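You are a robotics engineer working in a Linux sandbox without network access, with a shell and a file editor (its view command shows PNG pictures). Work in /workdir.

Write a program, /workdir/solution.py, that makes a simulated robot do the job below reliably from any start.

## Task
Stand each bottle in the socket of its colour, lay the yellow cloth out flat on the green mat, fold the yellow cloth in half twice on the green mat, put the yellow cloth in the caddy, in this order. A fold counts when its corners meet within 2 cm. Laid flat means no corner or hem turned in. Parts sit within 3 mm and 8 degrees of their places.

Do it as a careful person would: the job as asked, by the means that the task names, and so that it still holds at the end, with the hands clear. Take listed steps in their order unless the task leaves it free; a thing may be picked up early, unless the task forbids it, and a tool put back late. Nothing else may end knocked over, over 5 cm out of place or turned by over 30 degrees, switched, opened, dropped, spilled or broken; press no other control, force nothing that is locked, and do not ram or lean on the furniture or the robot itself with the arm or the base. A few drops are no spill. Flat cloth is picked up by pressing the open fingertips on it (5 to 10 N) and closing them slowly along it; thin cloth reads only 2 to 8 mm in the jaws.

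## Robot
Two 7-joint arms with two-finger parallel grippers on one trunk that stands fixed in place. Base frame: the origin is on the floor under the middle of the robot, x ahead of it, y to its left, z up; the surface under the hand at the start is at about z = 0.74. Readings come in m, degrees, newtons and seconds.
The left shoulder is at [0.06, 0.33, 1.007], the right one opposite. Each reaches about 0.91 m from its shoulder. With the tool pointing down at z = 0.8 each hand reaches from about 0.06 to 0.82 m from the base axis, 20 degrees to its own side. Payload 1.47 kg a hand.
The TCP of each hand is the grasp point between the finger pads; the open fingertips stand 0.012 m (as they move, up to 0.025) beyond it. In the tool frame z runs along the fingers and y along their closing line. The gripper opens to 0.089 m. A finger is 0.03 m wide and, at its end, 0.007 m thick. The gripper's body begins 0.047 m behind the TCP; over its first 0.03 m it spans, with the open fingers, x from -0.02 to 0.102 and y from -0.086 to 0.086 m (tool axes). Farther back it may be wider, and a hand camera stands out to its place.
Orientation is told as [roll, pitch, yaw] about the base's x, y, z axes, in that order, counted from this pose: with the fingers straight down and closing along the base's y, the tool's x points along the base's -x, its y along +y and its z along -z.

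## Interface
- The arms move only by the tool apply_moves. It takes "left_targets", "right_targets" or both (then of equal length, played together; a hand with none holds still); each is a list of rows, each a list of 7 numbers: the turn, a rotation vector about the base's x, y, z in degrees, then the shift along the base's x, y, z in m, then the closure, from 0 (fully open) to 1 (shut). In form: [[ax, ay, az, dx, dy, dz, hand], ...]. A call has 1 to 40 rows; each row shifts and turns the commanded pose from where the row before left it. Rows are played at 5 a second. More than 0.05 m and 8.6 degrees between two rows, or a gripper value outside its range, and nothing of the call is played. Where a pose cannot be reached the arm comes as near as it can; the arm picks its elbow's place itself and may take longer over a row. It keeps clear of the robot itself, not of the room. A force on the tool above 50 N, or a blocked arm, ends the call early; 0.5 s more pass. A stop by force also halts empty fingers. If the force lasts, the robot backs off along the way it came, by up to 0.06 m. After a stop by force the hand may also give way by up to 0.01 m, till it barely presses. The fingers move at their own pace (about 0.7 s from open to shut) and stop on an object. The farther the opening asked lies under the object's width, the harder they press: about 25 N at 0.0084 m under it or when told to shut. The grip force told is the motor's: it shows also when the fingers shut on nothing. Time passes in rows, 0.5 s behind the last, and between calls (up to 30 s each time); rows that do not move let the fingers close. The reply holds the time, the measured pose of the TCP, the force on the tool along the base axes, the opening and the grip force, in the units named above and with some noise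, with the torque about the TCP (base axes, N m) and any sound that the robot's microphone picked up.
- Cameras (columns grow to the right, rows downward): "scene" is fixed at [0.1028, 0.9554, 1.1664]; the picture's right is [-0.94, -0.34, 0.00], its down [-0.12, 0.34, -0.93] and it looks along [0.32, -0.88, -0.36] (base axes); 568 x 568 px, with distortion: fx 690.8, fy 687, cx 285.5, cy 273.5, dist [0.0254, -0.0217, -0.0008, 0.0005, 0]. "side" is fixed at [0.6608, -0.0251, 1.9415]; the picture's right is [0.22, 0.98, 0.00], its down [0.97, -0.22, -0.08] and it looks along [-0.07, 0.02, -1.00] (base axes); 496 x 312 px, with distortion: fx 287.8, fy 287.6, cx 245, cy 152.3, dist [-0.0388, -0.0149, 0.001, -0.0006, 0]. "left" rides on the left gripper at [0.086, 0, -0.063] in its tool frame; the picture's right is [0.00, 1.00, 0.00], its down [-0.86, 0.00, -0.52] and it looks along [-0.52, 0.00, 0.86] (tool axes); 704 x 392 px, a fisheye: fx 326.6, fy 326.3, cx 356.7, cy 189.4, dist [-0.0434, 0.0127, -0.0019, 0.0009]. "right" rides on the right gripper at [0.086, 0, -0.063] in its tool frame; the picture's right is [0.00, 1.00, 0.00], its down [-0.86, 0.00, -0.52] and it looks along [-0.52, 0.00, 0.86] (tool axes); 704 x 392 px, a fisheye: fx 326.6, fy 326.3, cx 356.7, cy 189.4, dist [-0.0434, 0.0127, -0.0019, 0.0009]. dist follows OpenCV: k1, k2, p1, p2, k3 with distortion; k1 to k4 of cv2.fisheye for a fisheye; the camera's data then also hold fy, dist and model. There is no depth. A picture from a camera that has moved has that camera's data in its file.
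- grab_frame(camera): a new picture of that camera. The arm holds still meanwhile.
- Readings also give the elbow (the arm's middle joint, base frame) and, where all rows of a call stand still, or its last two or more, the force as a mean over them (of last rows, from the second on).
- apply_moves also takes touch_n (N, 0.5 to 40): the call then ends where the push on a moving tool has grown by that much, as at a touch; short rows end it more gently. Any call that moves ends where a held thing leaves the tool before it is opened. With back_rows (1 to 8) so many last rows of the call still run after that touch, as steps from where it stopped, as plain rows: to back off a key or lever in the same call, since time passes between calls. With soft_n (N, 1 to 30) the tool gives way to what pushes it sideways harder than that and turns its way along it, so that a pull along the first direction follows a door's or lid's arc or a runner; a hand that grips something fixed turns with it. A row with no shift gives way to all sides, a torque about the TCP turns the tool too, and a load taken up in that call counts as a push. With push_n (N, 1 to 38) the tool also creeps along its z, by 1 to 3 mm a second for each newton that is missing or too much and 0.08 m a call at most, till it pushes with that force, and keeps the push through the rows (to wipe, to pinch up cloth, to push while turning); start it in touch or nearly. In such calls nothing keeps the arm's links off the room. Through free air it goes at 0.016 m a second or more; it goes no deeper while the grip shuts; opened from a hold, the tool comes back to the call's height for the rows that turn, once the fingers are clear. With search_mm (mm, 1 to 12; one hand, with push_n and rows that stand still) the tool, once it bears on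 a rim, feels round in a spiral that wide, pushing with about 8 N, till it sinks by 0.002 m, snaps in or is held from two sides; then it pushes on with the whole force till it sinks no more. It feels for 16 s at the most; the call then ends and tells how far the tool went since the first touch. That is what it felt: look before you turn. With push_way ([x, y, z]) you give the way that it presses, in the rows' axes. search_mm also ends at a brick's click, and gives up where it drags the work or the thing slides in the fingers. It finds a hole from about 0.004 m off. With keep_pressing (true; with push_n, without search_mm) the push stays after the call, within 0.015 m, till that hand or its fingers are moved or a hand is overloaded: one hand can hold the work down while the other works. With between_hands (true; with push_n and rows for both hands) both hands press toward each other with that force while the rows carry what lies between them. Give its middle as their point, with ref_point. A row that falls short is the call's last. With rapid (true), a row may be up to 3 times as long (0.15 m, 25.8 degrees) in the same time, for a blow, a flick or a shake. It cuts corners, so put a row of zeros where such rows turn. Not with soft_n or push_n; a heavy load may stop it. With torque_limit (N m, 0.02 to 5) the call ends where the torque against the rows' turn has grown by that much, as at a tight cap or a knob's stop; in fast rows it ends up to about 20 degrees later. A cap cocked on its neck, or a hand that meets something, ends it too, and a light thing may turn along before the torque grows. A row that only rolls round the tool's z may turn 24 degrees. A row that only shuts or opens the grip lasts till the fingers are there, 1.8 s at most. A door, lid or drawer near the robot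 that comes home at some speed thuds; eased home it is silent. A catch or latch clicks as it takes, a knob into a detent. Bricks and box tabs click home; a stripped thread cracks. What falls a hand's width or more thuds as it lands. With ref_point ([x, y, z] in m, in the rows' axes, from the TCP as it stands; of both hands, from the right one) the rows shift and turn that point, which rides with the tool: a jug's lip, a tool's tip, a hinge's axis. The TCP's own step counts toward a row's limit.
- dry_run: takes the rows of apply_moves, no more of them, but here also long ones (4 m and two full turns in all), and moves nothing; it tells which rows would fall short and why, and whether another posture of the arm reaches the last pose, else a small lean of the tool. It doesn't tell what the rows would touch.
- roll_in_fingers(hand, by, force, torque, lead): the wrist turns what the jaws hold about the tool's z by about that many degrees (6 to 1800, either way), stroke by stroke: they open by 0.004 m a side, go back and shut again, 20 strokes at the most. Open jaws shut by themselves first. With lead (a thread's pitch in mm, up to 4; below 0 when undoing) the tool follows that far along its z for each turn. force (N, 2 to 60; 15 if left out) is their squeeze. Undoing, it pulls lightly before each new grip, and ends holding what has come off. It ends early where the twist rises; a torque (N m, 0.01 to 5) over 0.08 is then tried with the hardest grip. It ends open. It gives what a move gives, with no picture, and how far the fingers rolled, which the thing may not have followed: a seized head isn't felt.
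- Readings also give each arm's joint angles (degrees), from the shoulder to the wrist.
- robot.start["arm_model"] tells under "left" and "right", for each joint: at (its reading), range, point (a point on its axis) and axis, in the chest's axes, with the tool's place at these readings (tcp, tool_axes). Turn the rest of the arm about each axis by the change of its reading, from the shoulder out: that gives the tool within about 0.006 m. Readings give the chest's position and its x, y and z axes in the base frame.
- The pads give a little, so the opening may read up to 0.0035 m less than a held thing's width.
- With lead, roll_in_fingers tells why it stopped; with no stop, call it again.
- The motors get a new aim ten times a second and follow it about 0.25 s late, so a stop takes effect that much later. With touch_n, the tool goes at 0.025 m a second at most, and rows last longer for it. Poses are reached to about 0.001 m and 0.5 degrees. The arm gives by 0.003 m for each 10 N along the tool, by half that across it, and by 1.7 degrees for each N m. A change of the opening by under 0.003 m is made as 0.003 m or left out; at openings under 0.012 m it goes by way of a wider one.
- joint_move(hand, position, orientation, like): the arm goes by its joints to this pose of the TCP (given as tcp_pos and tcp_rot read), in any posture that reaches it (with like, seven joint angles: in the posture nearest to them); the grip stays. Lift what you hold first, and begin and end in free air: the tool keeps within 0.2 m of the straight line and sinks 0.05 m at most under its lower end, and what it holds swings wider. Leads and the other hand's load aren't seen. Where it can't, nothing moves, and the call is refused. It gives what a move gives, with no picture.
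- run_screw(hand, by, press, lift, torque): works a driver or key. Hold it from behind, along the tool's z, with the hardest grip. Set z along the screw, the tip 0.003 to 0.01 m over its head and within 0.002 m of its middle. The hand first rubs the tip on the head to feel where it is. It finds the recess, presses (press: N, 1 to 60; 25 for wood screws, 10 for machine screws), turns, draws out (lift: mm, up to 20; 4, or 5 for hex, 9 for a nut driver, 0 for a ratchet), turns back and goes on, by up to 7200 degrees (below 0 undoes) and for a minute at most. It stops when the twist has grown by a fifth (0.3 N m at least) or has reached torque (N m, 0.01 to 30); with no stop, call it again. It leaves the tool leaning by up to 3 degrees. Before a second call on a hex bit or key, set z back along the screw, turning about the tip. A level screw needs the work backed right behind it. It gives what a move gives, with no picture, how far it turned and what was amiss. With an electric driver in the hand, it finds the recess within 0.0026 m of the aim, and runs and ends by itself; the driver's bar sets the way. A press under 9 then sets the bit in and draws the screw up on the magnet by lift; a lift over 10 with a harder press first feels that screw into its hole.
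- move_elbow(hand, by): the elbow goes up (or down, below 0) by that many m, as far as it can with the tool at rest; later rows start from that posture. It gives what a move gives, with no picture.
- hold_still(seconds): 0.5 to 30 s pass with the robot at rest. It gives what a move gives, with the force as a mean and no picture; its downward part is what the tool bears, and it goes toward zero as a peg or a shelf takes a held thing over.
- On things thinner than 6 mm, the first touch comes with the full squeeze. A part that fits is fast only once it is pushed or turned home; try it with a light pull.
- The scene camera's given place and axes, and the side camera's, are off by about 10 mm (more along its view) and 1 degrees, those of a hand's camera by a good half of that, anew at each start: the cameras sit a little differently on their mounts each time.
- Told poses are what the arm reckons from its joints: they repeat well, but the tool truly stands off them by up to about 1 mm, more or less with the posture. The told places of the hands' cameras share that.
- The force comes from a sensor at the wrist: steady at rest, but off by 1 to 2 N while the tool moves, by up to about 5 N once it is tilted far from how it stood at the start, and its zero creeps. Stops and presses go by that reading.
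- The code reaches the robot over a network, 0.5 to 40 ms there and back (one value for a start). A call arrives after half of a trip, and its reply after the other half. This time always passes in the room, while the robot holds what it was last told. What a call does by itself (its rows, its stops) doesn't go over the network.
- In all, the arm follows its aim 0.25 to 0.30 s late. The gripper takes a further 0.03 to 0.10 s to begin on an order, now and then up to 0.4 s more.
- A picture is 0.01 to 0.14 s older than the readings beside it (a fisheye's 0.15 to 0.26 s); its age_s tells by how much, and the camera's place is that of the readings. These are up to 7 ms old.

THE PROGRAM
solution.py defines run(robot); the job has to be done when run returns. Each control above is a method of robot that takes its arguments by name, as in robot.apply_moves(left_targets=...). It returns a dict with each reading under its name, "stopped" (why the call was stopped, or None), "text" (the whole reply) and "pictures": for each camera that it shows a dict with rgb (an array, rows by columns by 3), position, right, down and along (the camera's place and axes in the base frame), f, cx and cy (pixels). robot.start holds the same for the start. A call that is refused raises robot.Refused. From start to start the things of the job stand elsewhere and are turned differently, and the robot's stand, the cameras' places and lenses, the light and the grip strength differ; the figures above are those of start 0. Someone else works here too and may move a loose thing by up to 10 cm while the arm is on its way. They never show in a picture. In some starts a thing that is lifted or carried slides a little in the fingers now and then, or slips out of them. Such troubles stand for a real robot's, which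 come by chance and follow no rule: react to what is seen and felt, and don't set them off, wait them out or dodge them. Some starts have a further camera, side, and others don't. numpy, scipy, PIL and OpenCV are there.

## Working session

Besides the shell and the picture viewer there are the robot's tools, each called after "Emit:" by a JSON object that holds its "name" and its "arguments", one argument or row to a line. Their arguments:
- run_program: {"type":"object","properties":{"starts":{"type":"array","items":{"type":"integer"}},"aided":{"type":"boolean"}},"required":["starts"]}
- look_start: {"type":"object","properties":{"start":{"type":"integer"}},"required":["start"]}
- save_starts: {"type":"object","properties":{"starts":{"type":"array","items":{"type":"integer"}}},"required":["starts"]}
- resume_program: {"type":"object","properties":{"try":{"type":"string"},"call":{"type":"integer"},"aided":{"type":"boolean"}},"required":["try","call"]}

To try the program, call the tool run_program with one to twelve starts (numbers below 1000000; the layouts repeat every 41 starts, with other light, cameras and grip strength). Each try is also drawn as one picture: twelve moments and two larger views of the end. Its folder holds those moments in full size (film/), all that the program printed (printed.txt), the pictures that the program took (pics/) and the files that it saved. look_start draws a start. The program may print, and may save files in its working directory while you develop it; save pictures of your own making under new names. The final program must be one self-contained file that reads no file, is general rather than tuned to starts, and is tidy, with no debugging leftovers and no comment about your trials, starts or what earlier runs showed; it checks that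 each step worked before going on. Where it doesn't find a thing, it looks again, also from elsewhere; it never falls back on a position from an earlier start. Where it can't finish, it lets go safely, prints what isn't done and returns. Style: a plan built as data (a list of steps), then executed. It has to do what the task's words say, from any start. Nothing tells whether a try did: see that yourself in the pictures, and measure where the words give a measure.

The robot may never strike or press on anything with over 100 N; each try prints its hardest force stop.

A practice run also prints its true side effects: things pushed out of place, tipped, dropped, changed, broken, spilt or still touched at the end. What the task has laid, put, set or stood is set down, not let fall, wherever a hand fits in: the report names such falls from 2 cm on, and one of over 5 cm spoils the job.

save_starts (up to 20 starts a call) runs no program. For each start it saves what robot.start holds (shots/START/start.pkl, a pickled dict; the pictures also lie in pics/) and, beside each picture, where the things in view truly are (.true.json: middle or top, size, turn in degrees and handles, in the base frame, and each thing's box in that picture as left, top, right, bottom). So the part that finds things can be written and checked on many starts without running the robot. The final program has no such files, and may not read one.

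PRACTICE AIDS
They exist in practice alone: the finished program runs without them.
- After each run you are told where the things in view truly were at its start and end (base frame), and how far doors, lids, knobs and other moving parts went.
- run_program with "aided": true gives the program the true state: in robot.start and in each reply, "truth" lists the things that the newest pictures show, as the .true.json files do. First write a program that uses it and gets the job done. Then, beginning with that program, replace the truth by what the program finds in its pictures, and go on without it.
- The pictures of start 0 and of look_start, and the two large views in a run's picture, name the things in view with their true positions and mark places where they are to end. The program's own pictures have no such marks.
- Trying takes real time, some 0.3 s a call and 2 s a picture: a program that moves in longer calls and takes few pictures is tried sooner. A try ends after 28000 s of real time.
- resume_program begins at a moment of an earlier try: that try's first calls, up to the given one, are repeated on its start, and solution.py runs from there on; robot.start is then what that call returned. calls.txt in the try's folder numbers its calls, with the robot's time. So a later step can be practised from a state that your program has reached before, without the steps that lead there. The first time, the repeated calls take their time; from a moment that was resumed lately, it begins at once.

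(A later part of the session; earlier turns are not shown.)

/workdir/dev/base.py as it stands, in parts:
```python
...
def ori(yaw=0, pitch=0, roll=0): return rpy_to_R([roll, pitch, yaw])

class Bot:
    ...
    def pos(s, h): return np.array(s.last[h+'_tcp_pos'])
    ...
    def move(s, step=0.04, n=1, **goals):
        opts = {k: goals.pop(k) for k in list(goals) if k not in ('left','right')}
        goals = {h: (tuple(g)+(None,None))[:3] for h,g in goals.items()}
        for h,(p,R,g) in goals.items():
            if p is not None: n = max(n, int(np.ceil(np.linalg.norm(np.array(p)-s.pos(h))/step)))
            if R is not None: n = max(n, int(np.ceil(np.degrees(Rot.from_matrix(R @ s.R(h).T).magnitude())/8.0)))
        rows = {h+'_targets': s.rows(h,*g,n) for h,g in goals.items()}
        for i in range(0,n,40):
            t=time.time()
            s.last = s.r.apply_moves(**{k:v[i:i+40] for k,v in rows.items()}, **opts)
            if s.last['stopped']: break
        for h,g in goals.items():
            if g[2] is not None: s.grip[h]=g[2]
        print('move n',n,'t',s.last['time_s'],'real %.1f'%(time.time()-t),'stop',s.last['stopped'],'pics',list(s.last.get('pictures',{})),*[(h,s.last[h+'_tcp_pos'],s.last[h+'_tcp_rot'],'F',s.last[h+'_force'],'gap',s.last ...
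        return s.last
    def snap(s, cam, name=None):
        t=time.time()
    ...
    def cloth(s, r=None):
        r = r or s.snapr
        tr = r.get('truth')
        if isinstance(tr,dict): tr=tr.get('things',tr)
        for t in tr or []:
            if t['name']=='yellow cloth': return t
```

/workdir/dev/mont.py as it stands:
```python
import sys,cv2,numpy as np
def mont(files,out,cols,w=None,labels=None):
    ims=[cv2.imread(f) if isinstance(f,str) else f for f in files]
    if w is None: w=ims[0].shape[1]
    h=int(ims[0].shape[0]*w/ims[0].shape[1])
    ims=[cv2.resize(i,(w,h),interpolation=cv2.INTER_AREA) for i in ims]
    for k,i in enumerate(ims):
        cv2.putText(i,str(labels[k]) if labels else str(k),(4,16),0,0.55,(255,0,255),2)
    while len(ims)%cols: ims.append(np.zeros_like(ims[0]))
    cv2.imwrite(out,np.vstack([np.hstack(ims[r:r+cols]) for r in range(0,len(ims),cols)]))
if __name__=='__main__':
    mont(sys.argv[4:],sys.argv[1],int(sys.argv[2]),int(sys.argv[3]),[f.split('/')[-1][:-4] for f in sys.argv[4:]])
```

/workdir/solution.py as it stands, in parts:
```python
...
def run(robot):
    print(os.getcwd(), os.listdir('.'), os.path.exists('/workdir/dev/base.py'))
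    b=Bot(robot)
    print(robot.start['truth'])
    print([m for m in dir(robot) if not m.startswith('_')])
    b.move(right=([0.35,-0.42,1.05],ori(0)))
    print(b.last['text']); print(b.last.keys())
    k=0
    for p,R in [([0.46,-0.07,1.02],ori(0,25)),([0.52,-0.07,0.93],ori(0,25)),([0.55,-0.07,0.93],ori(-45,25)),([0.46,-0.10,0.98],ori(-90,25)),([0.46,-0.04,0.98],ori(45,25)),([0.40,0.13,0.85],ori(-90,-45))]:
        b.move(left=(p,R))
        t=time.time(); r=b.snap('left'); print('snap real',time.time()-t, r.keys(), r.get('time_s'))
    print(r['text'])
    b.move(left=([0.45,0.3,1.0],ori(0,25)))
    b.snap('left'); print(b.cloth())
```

View /workdir/dev/m1.png

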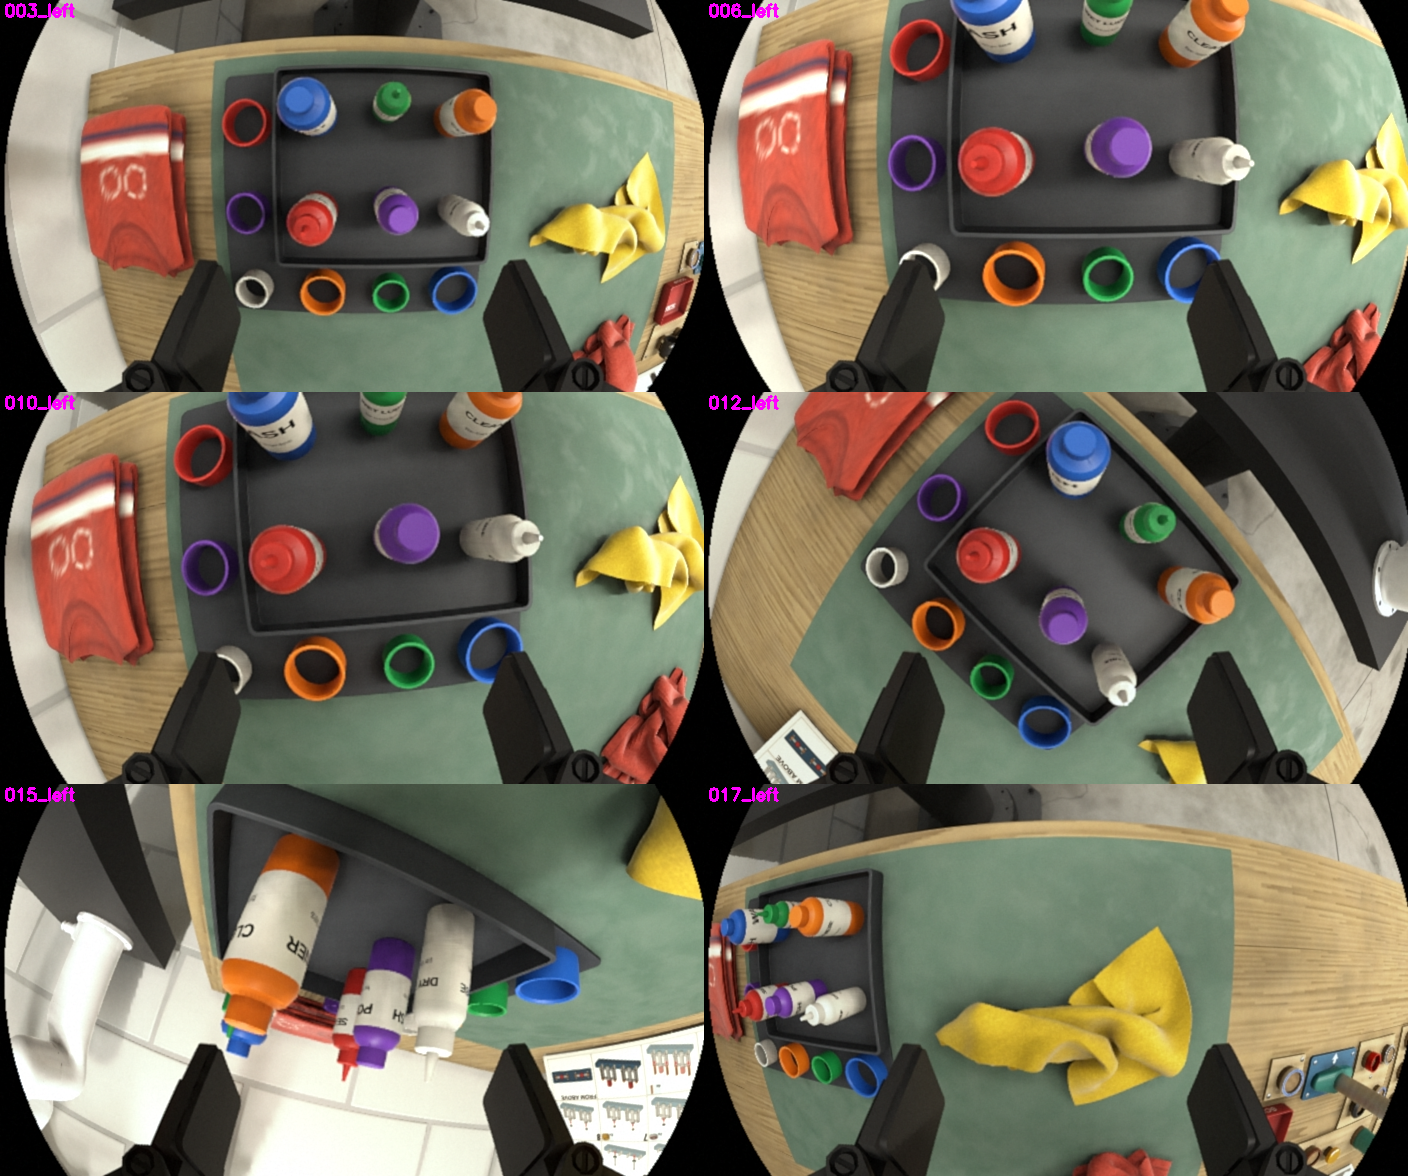

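```bash
cd /workdir; python3 - <<'E'
s=open('dev/base.py').read()
s=s.replace("        return s.last\n    def snap","""        for l in s.last['text'].split('\\n'):
            if not any(l.startswith(x) for x in ('time_s','left_','right_','chest','stops so','hardest press','left joints allow','right joints allow')): print('   >>',l)
        return s.last
    def snap""")
open('dev/base.py','w').write(s)
E
cat > dev/t2.py <<'E'
def run(robot):
    b=Bot(robot)
    c=np.array([0.402,0.388])
    yaw=-40+90
    b.move(left=([c[0],c[1],0.85],ori(yaw),0.45))
    b.snap('left')
    b.move(left=([c[0],c[1],0.775],ori(yaw)))
    b.move(left=([c[0],c[1],0.74],ori(yaw)),step=0.004,touch_n=4)
    b.snap('left')
    b.move(left=(None,None,1.0),n=12,push_n=7)
    b.snap('left')
    b.move(left=(b.pos('left')+[0,0,0.05],ori(yaw)),step=0.02)
    b.snap('left'); print(b.cloth())
    b.move(left=([0.47,0.3,1.0],ori(yaw)),step=0.03)
    b.snap('scene'); print(b.cloth())
    b.move(left=([0.47,0.3,1.25],ori(0)),step=0.03)
    b.snap('scene'); print(b.cloth())
    b.snap('left')
    b.snap('right')
    b.last=robot.hold_still(seconds=2)
    b.snap('scene'); print(b.cloth())
E
cat dev/base.py dev/t2.py > solution.py
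```

```text
(no output)
```

Emit:
{"name": "run_program", "arguments": {
  "starts": [1],
  "aided": true
}}

```text
start 1: the program ran to its end; ended at 21 s after 17 calls; force stops 0; side effects: care cloth is still touched; picture: runs/005_start1/film.png
truly, at the start (base frame, m): bike wash bottle middle [0.368, -0.117, 0.803], turned -110.0 degrees; wet lube bottle middle [0.36, -0.039, 0.799], turned -97.0 degrees; chain cleaner bottle middle [0.37, 0.035, 0.798], turned -84.0 degrees; dry lube bottle middle [0.472, 0.037, 0.799], turned -70.0 degrees; frame polish bottle middle [0.465, -0.035, 0.794], turned -70.0 degrees; tyre sealant bottle middle [0.474, -0.115, 0.801], turned -70.0 degrees; yellow cloth middle [0.503, 0.299, 0.76], its own corners [[0.525, 0.154, 0.741], [0.514, 0.3, 0.741], [0.388, 0.401, 0.741], [0.598, 0.312, 0.741]], 30% lying open; green mat top [0.56, 0.125, 0.74], turned -90.0 degrees; caddy top [0.425, -0.041, 0.744], turned -90.0 degrees; folded red jersey middle [0.455, -0.375, 0.771], turned -89.0 degrees; care caddy middle [0.46, -0.075, 0.755], turned -90.0 degrees; folded red jersey middle [0.465, -0.37, 0.75], turned -91.0 degrees
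truly, at the end (base frame, m): bike wash bottle middle [0.368, -0.117, 0.803], turned -110.0 degrees; wet lube bottle middle [0.36, -0.039, 0.799], turned -97.0 degrees; chain cleaner bottle middle [0.37, 0.035, 0.798], turned -84.0 degrees; dry lube bottle middle [0.472, 0.037, 0.799], turned -70.0 degrees; frame polish bottle middle [0.465, -0.035, 0.794], turned -70.0 degrees; tyre sealant bottle middle [0.474, -0.115, 0.801], turned -70.0 degrees; yellow cloth middle [0.488, 0.295, 1.024], its own corners [[0.44, 0.251, 0.823], [0.484, 0.326, 0.943], [0.471, 0.301, 1.225], [0.562, 0.31, 0.965]], 10% lying open; green mat top [0.56, 0.125, 0.74], turned -90.0 degrees; caddy top [0.425, -0.041, 0.744], turned -90.0 degrees; folded red jersey middle [0.455, -0.375, 0.771], turned -89.0 degrees; folded red jersey middle [0.465, -0.37, 0.75], turned -91.0 degrees; care caddy middle [0.46, -0.075, 0.755], turned -90.0 degrees
 1.4 stop None pics [] ('left', [0.4023, 0.3878, 0.8503], [0.0, 0.2, 49.8], 'F', [-0.2, 0.1, 0.2], 'gap', 0.0488, 0.1)
move n 2 t 3.2 real 0.7 stop None pics [] ('left', [0.4025, 0.3882, 0.7748], [0.2, 0.0, 50.2], 'F', [-0.1, -0.1, 0.2], 'gap', 0.0488, 0.1)
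move n 9 t 4.6 real 2.1 stop stopped in row 5 (left hand): the force on the tool changed by as much as was asked; the commanded pose now lies on the row's line, as far along as the tool got pics [] ('left', [0.4023, 0.3885, 0.7647], [0.0, -0.1, 50.2], 'F', [-0.5, 0.3, 1.1], 'gap', 0.0488, 0.5)
   >> stopped in row 5 (left hand): the force on the tool changed by as much as was asked; the commanded pose now lies on the row's line, as far along as the tool got
move n 12 t 12.6 real 15.6 stop None pics [] ('left', [0.4038, 0.3881, 0.7661], [-0.2, -0.1, 49.9], 'F', [-1.1, -0.8, 7.4], 'gap', 0.0029, 6.7)
move n 3 t 13.8 real 5.3 stop None pics [] ('left', [0.402, 0.3887, 0.8137], [0.2, -0.3, 50.3], 'F', [-0.1, 0.0, -0.2], 'gap', 0.0029, 5.7)
{'name': 'yellow cloth', 'centre': [0.497, 0.301, 0.763], 'corners': [[0.398, 0.383, 0.773], [0.511, 0.153, 0.748], [0.603, 0.318, 0.741], [0.54, 0.425, 0.75]], 'top_z': 0.805, 'own_corners': [[0.525, 0.154, 0.741], [0.512, 0.3, 0.741], [0.402, 0.389, 0.789], [0.603, 0.318, 0.741]], 'lies_open': 0.3}
move n 8 t 16.1 real 9.9 stop None pics [] ('left', [0.4699, 0.2985, 1.0002], [0.0, 0.0, 49.8], 'F', [0.1, -0.5, -0.5], 'gap', 0.0029, 7.0)
{'name': 'yellow cloth', 'centre': [0.506, 0.266, 0.813], 'corners': [[0.484, 0.148, 0.75], [0.527, 0.155, 0.741], [0.545, 0.383, 0.741], [0.522, 0.383, 0.757]], 'top_z': 0.992, 'own_corners': [[0.527, 0.155, 0.741], [0.533, 0.301, 0.749], [0.47, 0.299, 0.975], [0.545, 0.383, 0.741]], 'lies_open': 0.15}
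move n 9 t 18.7 real 10.9 stop None pics [] ('left', [0.4698, 0.3015, 1.2499], [0.1, 0.0, 0.2], 'F', [0.0, 0.0, -0.6], 'gap', 0.0029, 6.4)
{'name': 'yellow cloth', 'centre': [0.486, 0.294, 1.024], 'corners': [[0.429, 0.297, 0.898], [0.466, 0.234, 0.866], [0.561, 0.306, 0.965], [0.513, 0.338, 0.951]], 'top_z': 1.239, 'own_corners': [[0.432, 0.261, 0.824], [0.492, 0.323, 0.943], [0.471, 0.302, 1.225], [0.561, 0.306, 0.965]], 'lies_open': 0.11}
{'name': 'yellow cloth', 'centre': [0.488, 0.295, 1.024], 'corners': [[0.43, 0.317, 0.883], [0.468, 0.232, 0.856], [0.562, 0.309, 0.965], [0.53, 0.342, 0.956]], 'top_z': 1.239, 'own_corners': [[0.44, 0.251, 0.823], [0.484, 0.326, 0.943], [0.471, 0.301, 1.225], [0.562, 0.309, 0.965]], 'lies_open': 0.1}
```

```bash
cd /workdir; R=$(ls -d runs/* | tail -1); cat $R/printed.txt; ls $R/pics/*.png
```

```text
move n 8 t 2.2 real 1.4 stop None pics [] ('left', [0.4023, 0.3878, 0.8503], [0.0, 0.2, 49.8], 'F', [-0.2, 0.1, 0.2], 'gap', 0.0488, 0.1)
move n 2 t 3.2 real 0.7 stop None pics [] ('left', [0.4025, 0.3882, 0.7748], [0.2, 0.0, 50.2], 'F', [-0.1, -0.1, 0.2], 'gap', 0.0488, 0.1)
move n 9 t 4.6 real 2.1 stop stopped in row 5 (left hand): the force on the tool changed by as much as was asked; the commanded pose now lies on the row's line, as far along as the tool got pics [] ('left', [0.4023, 0.3885, 0.7647], [0.0, -0.1, 50.2], 'F', [-0.5, 0.3, 1.1], 'gap', 0.0488, 0.5)
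   >> stopped in row 5 (left hand): the force on the tool changed by as much as was asked; the commanded pose now lies on the row's line, as far along as the tool got
move n 12 t 12.6 real 15.6 stop None pics [] ('left', [0.4038, 0.3881, 0.7661], [-0.2, -0.1, 49.9], 'F', [-1.1, -0.8, 7.4], 'gap', 0.0029, 6.7)
move n 3 t 13.8 real 5.3 stop None pics [] ('left', [0.402, 0.3887, 0.8137], [0.2, -0.3, 50.3], 'F', [-0.1, 0.0, -0.2], 'gap', 0.0029, 5.7)
{'name': 'yellow cloth', 'centre': [0.497, 0.301, 0.763], 'corners': [[0.398, 0.383, 0.773], [0.511, 0.153, 0.748], [0.603, 0.318, 0.741], [0.54, 0.425, 0.75]], 'top_z': 0.805, 'own_corners': [[0.525, 0.154, 0.741], [0.512, 0.3, 0.741], [0.402, 0.389, 0.789], [0.603, 0.318, 0.741]], 'lies_open': 0.3}
move n 8 t 16.1 real 9.9 stop None pics [] ('left', [0.4699, 0.2985, 1.0002], [0.0, 0.0, 49.8], 'F', [0.1, -0.5, -0.5], 'gap', 0.0029, 7.0)
{'name': 'yellow cloth', 'centre': [0.506, 0.266, 0.813], 'corners': [[0.484, 0.148, 0.75], [0.527, 0.155, 0.741], [0.545, 0.383, 0.741], [0.522, 0.383, 0.757]], 'top_z': 0.992, 'own_corners': [[0.527, 0.155, 0.741], [0.533, 0.301, 0.749], [0.47, 0.299, 0.975], [0.545, 0.383, 0.741]], 'lies_open': 0.15}
move n 9 t 18.7 real 10.9 stop None pics [] ('left', [0.4698, 0.3015, 1.2499], [0.1, 0.0, 0.2], 'F', [0.0, 0.0, -0.6], 'gap', 0.0029, 6.4)
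{'name': 'yellow cloth', 'centre': [0.486, 0.294, 1.024], 'corners': [[0.429, 0.297, 0.898], [0.466, 0.234, 0.866], [0.561, 0.306, 0.965], [0.513, 0.338, 0.951]], 'top_z': 1.239, 'own_corners': [[0.432, 0.261, 0.824], [0.492, 0.323, 0.943], [0.471, 0.302, 1.225], [0.561, 0.306, 0.965]], 'lies_open': 0.11}
{'name': 'yellow cloth', 'centre': [0.488, 0.295, 1.024], 'corners': [[0.43, 0.317, 0.883], [0.468, 0.232, 0.856], [0.562, 0.309, 0.965], [0.53, 0.342, 0.956]], 'top_z': 1.239, 'own_corners': [[0.44, 0.251, 0.823], [0.484, 0.326, 0.943], [0.471, 0.301, 1.225], [0.562, 0.309, 0.965]], 'lies_open': 0.1}
runs/005_start1/pics/000_left.png
runs/005_start1/pics/000_right.png
runs/005_start1/pics/000_scene.png
runs/005_start1/pics/000_side.png
runs/005_start1/pics/002_left.png
runs/005_start1/pics/005_left.png
runs/005_start1/pics/008_left.png
runs/005_start1/pics/010_left.png
runs/005_start1/pics/012_scene.png
runs/005_start1/pics/014_scene.png
runs/005_start1/pics/015_left.png
runs/005_start1/pics/016_right.png
runs/005_start1/pics/018_scene.png
```

```bash
cd /workdir; R=runs/005_start1; python3 dev/mont.py dev/m1.png 2 704 $R/pics/0{02,05,08,10,15}_left.png $R/pics/016_right.png;  python3 dev/mont.py dev/m2.png 3 568 $R/pics/0{12,14,18}_scene.png
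```

```text
(no output)
```

View /workdir/dev/m1.png

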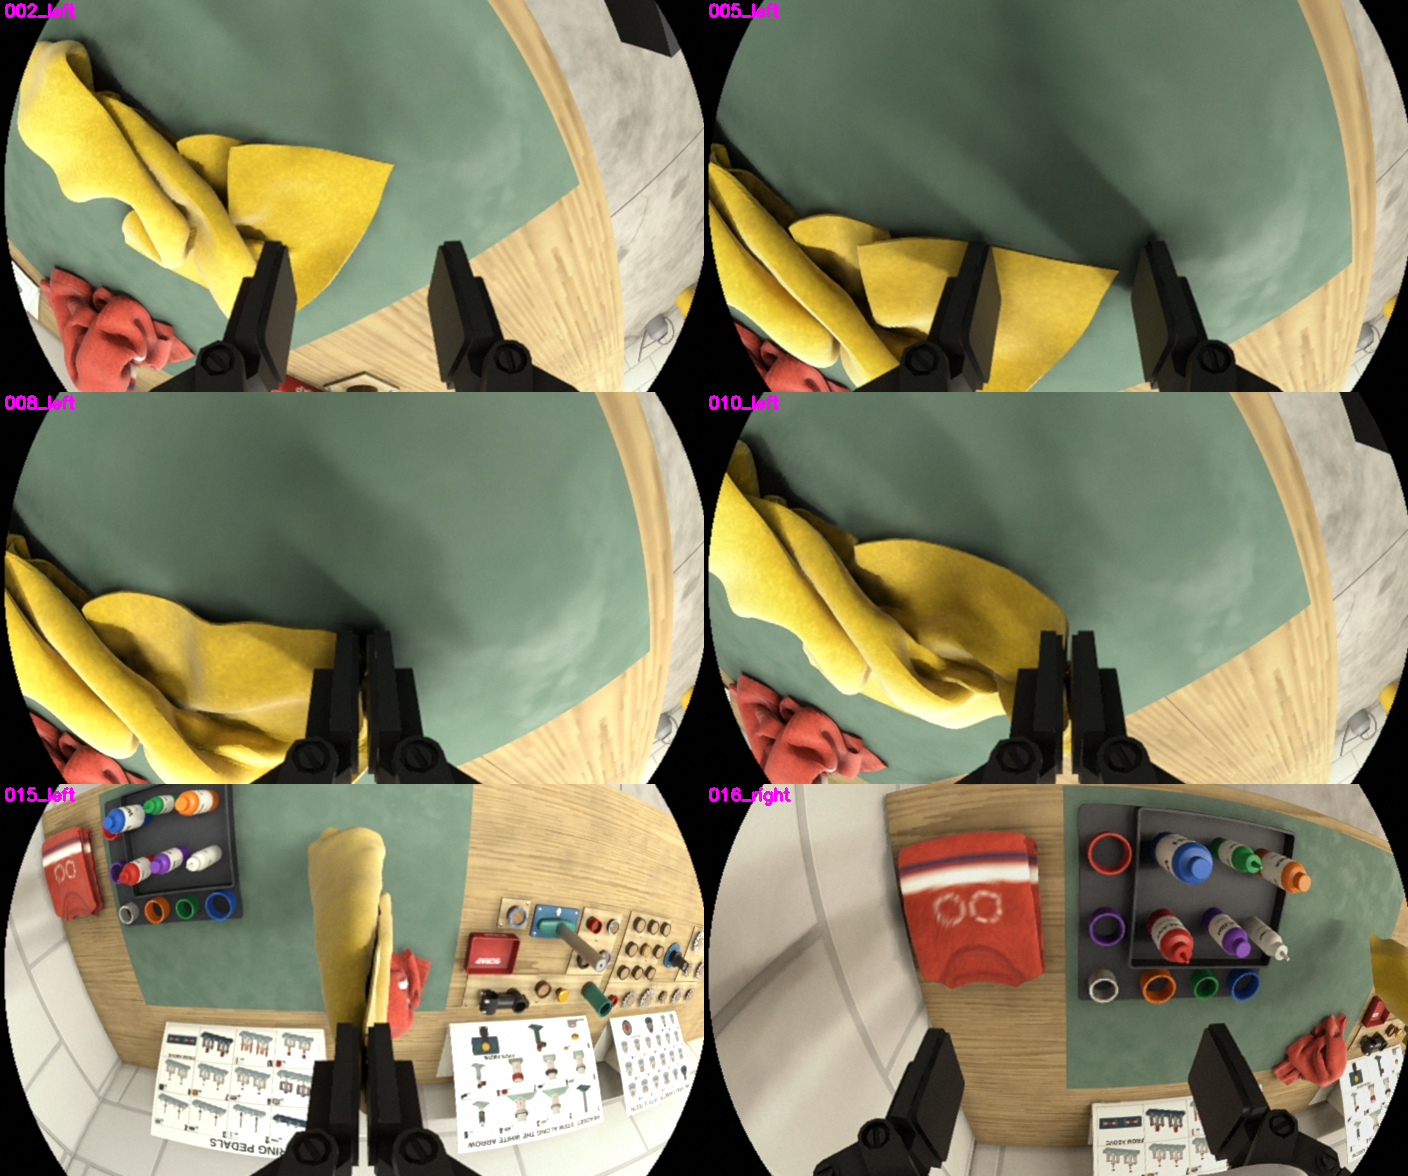

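View /workdir/dev/m2.png

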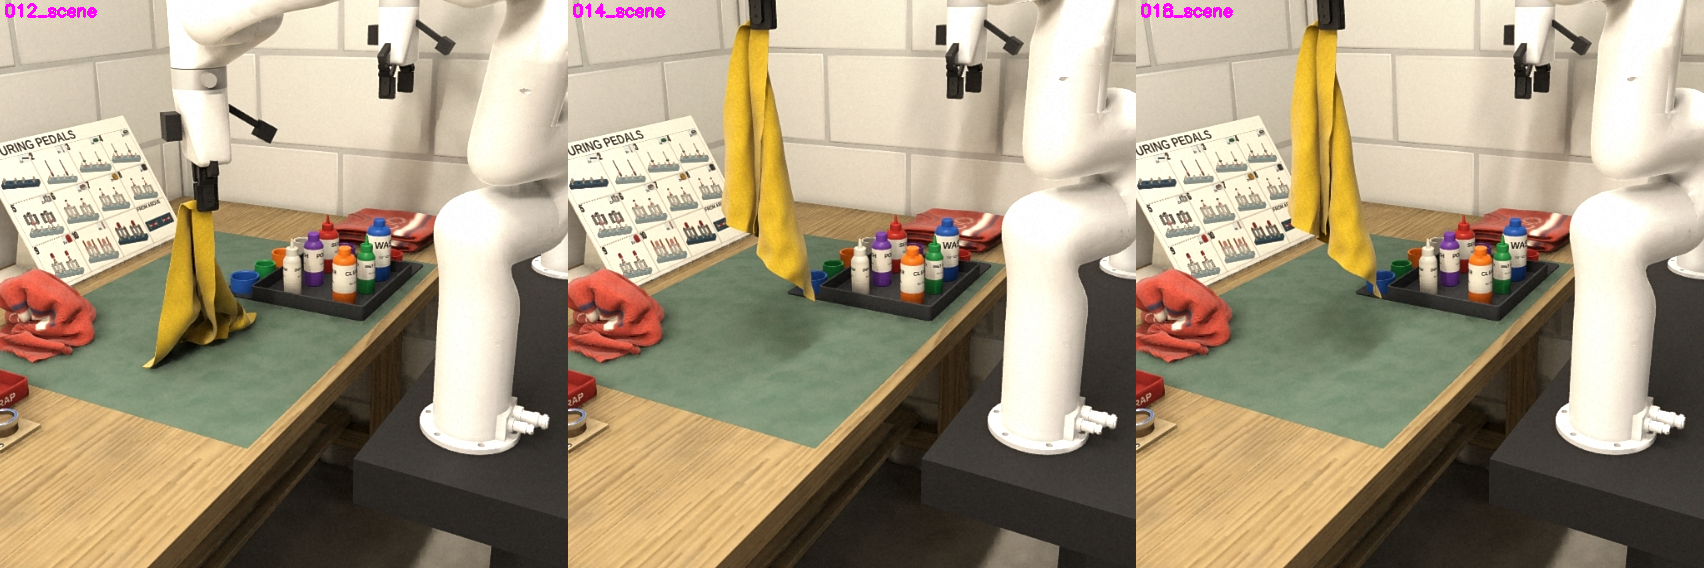

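```bash
cd /workdir; cat > dev/geo.py <<'E'
import numpy as np, cv2, pickle, json
from scipy.spatial.transform import Rotation as Rot
class View:
    def __init__(s,p):
        s.rgb=p['rgb']; s.c=np.array(p['position'],float)
        R=np.array([p['right'],p['down'],p['along']],float).T
        u,_,vt=np.linalg.svd(R); s.R=u@vt
        s.K=np.array([[p['f'],0,p['cx']],[0,p.get('fy',p['f']),p['cy']],[0,0,1]]); s.D=np.array(p['dist'],float); s.fish=p['model']=='fisheye'
    def project(s,P):
        q=(np.asarray(P,float).reshape(-1,3)-s.c)@s.R
        if s.fish:
            r=np.hypot(q[:,0],q[:,1])+1e-12; t=np.arctan2(r,q[:,2]); k=s.D
            d=t*(1+k[0]*t**2+k[1]*t**4+k[2]*t**6+k[3]*t**8)/r
            return np.c_[s.K[0,0]*q[:,0]*d+s.K[0,2],s.K[1,1]*q[:,1]*d+s.K[1,2]]
        return cv2.projectPoints(q,np.zeros(3),np.zeros(3),s.K,s.D)[0].reshape(-1,2)
    def rays(s,uv):
        uv=np.asarray(uv,float).reshape(-1,1,2)
        n=(cv2.fisheye.undistortPoints(uv,s.K,s.D) if s.fish else cv2.undistortPoints(uv,s.K,s.D)).reshape(-1,2)
        d=np.c_[n,np.ones(len(n))]@s.R.T
        return d/np.linalg.norm(d,axis=1)[:,None]
    def hit(s,uv,z):
        d=s.rays(uv); return s.c+d*((z-s.c[2])/d[:,2])[:,None]
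    def warp(s,o,u,v,nu,nv):
        a,b=np.meshgrid(np.arange(nu),np.arange(nv))
        P=np.array(o)+a[...,None]*np.array(u)+b[...,None]*np.array(v)
        m=s.project(P).astype(np.float32).reshape(nv,nu,2)
        return cv2.remap(s.rgb,m[...,0],m[...,1],cv2.INTER_CUBIC)
def load(png):
    p=json.load(open(png[:-4]+'.json')); p['rgb']=cv2.imread(png)[...,::-1].copy(); return View(p)
E
cat > dev/t3.py <<'E'
def run(robot):
    b=Bot(robot)
    # right hand looks at the left gripper from the side
    b.move(right=([0.45,-0.05,1.08],ori(0,0,0)),left=([0.45,0.3,1.05],ori(0)))
    Rr=Rot.from_euler('x',55,degrees=True).as_matrix()@ori(0,28)
    b.move(right=([0.53,0.05,1.05],Rr))
    for yaw,g in ((0,0),(90,0),(90,0.5),(90,1),(180,1)):
        b.move(left=([0.45,0.27,1.0],ori(yaw),g),n=4)
        b.snap('right')
    for g in (0,0.25,0.5,0.75,0.9,1):
        b.move(left=([0.4,0.6,0.79],ori(90),g),n=4)
        b.move(left=([0.4,0.6,0.74],ori(90)),step=0.002,touch_n=3)
        b.last=robot.hold_still(seconds=0.5); print('TOUCH',g,b.last['left_finger_gap'],b.last['left_tcp_pos'],b.last['left_force'])
        b.move(left=([0.4,0.6,0.79],ori(90),g),n=2)
    print(robot.dry_run(left_targets=[[0,0,0,0.5,0,0,1]]))
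E
cat dev/base.py dev/t3.py > solution.py
```

```text
(no output)
```

Emit:
{"name": "run_program", "arguments": {
  "starts": [1]
}}

```text
start 1: the program ran to its end; ended at 63 s after 37 calls; force stops 0; side effects: none; picture: runs/006_start1/film.png
truly, at the start (base frame, m): bike wash bottle middle [0.368, -0.117, 0.803], turned -110.0 degrees; wet lube bottle middle [0.36, -0.039, 0.799], turned -97.0 degrees; chain cleaner bottle middle [0.37, 0.035, 0.798], turned -84.0 degrees; dry lube bottle middle [0.472, 0.037, 0.799], turned -70.0 degrees; frame polish bottle middle [0.465, -0.035, 0.794], turned -70.0 degrees; tyre sealant bottle middle [0.474, -0.115, 0.801], turned -70.0 degrees; yellow cloth middle [0.503, 0.299, 0.76], its own corners [[0.525, 0.154, 0.741], [0.514, 0.3, 0.741], [0.388, 0.401, 0.741], [0.598, 0.312, 0.741]], 30% lying open; green mat top [0.56, 0.125, 0.74], turned -90.0 degrees; caddy top [0.425, -0.041, 0.744], turned -90.0 degrees; folded red jersey middle [0.455, -0.375, 0.771], turned -89.0 degrees; care caddy middle [0.46, -0.075, 0.755], turned -90.0 degrees; folded red jersey middle [0.465, -0.37, 0.75], turned -91.0 degrees
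truly, at the end (base frame, m): bike wash bottle middle [0.368, -0.117, 0.803], turned -110.0 degrees; wet lube bottle middle [0.36, -0.039, 0.799], turned -97.0 degrees; chain cleaner bottle middle [0.37, 0.035, 0.798], turned -84.0 degrees; dry lube bottle middle [0.472, 0.037, 0.799], turned -70.0 degrees; frame polish bottle middle [0.465, -0.035, 0.794], turned -70.0 degrees; tyre sealant bottle middle [0.474, -0.115, 0.801], turned -70.0 degrees; yellow cloth middle [0.503, 0.299, 0.76], its own corners [[0.525, 0.154, 0.741], [0.514, 0.3, 0.741], [0.388, 0.401, 0.741], [0.598, 0.312, 0.741]], 30% lying open; green mat top [0.56, 0.125, 0.74], turned -90.0 degrees; caddy top [0.425, -0.041, 0.744], turned -90.0 degrees; new bearing middle [0.588, 0.613, 0.762], turned -90.0 degrees; scrap tin middle [0.675, 0.575, 0.754], turned -90.0 degrees; red steerer sleeve middle [0.59, 0.83, 0.765], turned -90.0 degrees; care caddy middle [0.46, -0.075, 0.755], turned -90.0 degrees; black bearing cover middle [0.68, 0.833, 0.764], turned -90.0 degrees; short black stem middle [0.78, 0.623, 0.778], turned 0.0 degrees; rusty bearing middle [0.762, 0.733, 0.762], turned -90.0 degrees
s was asked; the commanded pose now lies on the row's line, as far along as the tool got pics [] ('left', [0.3997, 0.6002, 0.7652], [0.1, 0.0, 90.0], 'F', [0.2, 0.2, -0.3], 'gap', 0.0224, 0.0)
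   >> stopped in row 15 (left hand): the force on the tool changed by as much as was asked; the commanded pose now lies on the row's line, as far along as the tool got
TOUCH 0.75 0.0224 [0.3998, 0.6002, 0.7652] [0.1, 0.1, -0.2]
move n 2 t 48.4 real 0.6 stop None pics [] ('left', [0.3992, 0.6001, 0.7903], [0.1, 0.0, 90.0], 'F', [-0.1, -0.1, -0.3], 'gap', 0.0229, 0.0)
move n 4 t 49.8 real 0.8 stop None pics [] ('left', [0.4007, 0.5997, 0.7895], [0.1, 0.0, 90.1], 'F', [0.0, 0.2, -0.2], 'gap', 0.0088, 0.0)
move n 25 t 53.2 real 2.0 stop stopped in row 14 (left hand): the force on the tool changed by as much as was asked; the commanded pose now lies on the row's line, as far along as the tool got pics [] ('left', [0.4006, 0.5997, 0.7651], [0.1, 0.0, 90.0], 'F', [0.0, -0.1, 0.4], 'gap', 0.0088, 0.0)
   >> stopped in row 14 (left hand): the force on the tool changed by as much as was asked; the commanded pose now lies on the row's line, as far along as the tool got
TOUCH 0.9 0.0088 [0.4005, 0.5999, 0.7651] [0.0, -0.1, 0.1]
move n 2 t 55.1 real 0.6 stop None pics [] ('left', [0.4003, 0.5999, 0.7901], [0.1, 0.0, 90.0], 'F', [0.0, 0.4, -0.3], 'gap', 0.0088, 0.1)
move n 4 t 57.3 real 1.2 stop None pics [] ('left', [0.3999, 0.5998, 0.79], [-0.2, 0.1, 90.0], 'F', [-0.1, 0.0, -0.3], 'gap', 0.0, 22.4)
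move n 26 t 60.9 real 2.6 stop stopped in row 16 (left hand): the force on the tool changed by as much as was asked; the commanded pose now lies on the row's line, as far along as the tool got pics [] ('left', [0.3988, 0.5995, 0.7645], [-0.1, 0.1, 90.0], 'F', [-0.1, 0.0, -0.1], 'gap', 0.0, 23.0)
   >> stopped in row 16 (left hand): the force on the tool changed by as much as was asked; the commanded pose now lies on the row's line, as far along as the tool got
TOUCH 1 0.0 [0.3999, 0.5998, 0.7645] [0.1, 0.1, 0.0]
move n 2 t 62.9 real 0.7 stop None pics [] ('left', [0.3994, 0.6, 0.7898], [-0.2, 0.1, 90.0], 'F', [0.1, 0.2, -0.4], 'gap', 0.0, 22.8)
{'stopped': None, 'text': 'left hand would fall short: row 1 (row 1: the arm is stretched; short by 0.167 m and 0.0 degrees; no clear posture reaches the last pose from here)', 'left hand would fall short': 'row 1 (row 1: the arm is stretched; short by 0.167 m and 0.0 degrees; no clear posture reaches the last pose from here)', 'pictures': {}}
```

```bash
cd /workdir; R=$(ls -d runs/* | tail -1); grep -v '>> stopped' $R/printed.txt | cut -c1-200 | head -8; grep TOUCH $R/printed.txt; tail -1 $R/printed.txt; python3 - <<E
import sys,glob; sys.path.insert(0,'dev')
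from geo import *; from mont import mont
ims=[]
for f in sorted(glob.glob('$R/v*_right.pkl')):
    d=pickle.load(open(f,'rb')); v=View(d['pictures']['right']); p=np.array(d['state']['left_tcp_pos'])
    im=v.warp(p+[-0.15,0,0.3],[0.0005,0,0],[0,0,-0.0005],600,700)[...,::-1].copy()
    for k in range(0,700,40): cv2.line(im,(0,k),(600,k),(0,0,255) if k==600 else (255,200,0),1)
    for k in range(20,600,40): cv2.line(im,(k,0),(k,700),(0,0,255) if k==300 else (255,200,0),1)
    ims.append(im)
mont(ims,'dev/m1.png',3)
E
```

```text
move n 6 t 2.0 real 1.4 stop None pics [] ('right', [0.4495, -0.0493, 1.0807], [-0.1, 0.1, -0.1], 'F', [-0.4, 0.3, 0.2], 'gap', 0.0889, 0.1) ('left', [0.4499, 0.2999, 1.0505], [0.0, 0.0, 0.1], 'F', [0
move n 8 t 4.2 real 1.4 stop None pics [] ('right', [0.5304, 0.05, 1.0519], [58.2, 15.3, 23.4], 'F', [-1.2, 1.4, 0.2], 'gap', 0.0889, 0.1)
move n 4 t 5.6 real 0.9 stop None pics [] ('left', [0.4502, 0.2703, 1.0], [0.1, 0.0, 0.1], 'F', [0.4, 0.0, 0.0], 'gap', 0.0889, 0.1)
move n 12 t 8.6 real 2.1 stop None pics [] ('left', [0.45, 0.2699, 0.9999], [0.1, 0.0, 90.0], 'F', [0.0, 0.0, 0.0], 'gap', 0.0889, 0.0)
move n 4 t 10.8 real 1.2 stop None pics [] ('left', [0.4499, 0.27, 0.9998], [0.0, 0.0, 89.9], 'F', [-0.2, 0.1, 0.0], 'gap', 0.044, 0.0)
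move n 4 t 12.3 real 1.0 stop None pics [] ('left', [0.4499, 0.2699, 0.9999], [-0.4, -0.3, 89.9], 'F', [0.1, 0.1, 0.0], 'gap', 0.0, 22.8)
move n 12 t 15.3 real 2.2 stop None pics [] ('left', [0.4499, 0.27, 0.9998], [0.1, 0.3, 179.9], 'F', [-0.2, -0.1, 0.0], 'gap', 0.0, 22.7)
move n 12 t 18.3 real 2.1 stop None pics [] ('left', [0.3997, 0.6005, 0.7894], [-0.1, 0.2, 90.0], 'F', [0.1, -0.4, -0.1], 'gap', 0.0889, 0.0)
TOUCH 0 0.0889 [0.3994, 0.6001, 0.7522] [0.0, 0.1, 0.0]
TOUCH 0.25 0.0664 [0.4004, 0.5998, 0.7598] [0.4, 0.4, 0.8]
TOUCH 0.5 0.0449 [0.4001, 0.6002, 0.7636] [-0.3, 0.0, -0.1]
TOUCH 0.75 0.0224 [0.3998, 0.6002, 0.7652] [0.1, 0.1, -0.2]
TOUCH 0.9 0.0088 [0.4005, 0.5999, 0.7651] [0.0, -0.1, 0.1]
TOUCH 1 0.0 [0.3999, 0.5998, 0.7645] [0.1, 0.1, 0.0]
{'stopped': None, 'text': 'left hand would fall short: row 1 (row 1: the arm is stretched; short by 0.167 m and 0.0 degrees; no clear posture reaches the last pose from here)', 'left hand would fall short': 'row 1 (row 1: the arm is stretched; short by 0.167 m and 0.0 degrees; no clear posture reaches the last pose from here)', 'pictures': {}}
```

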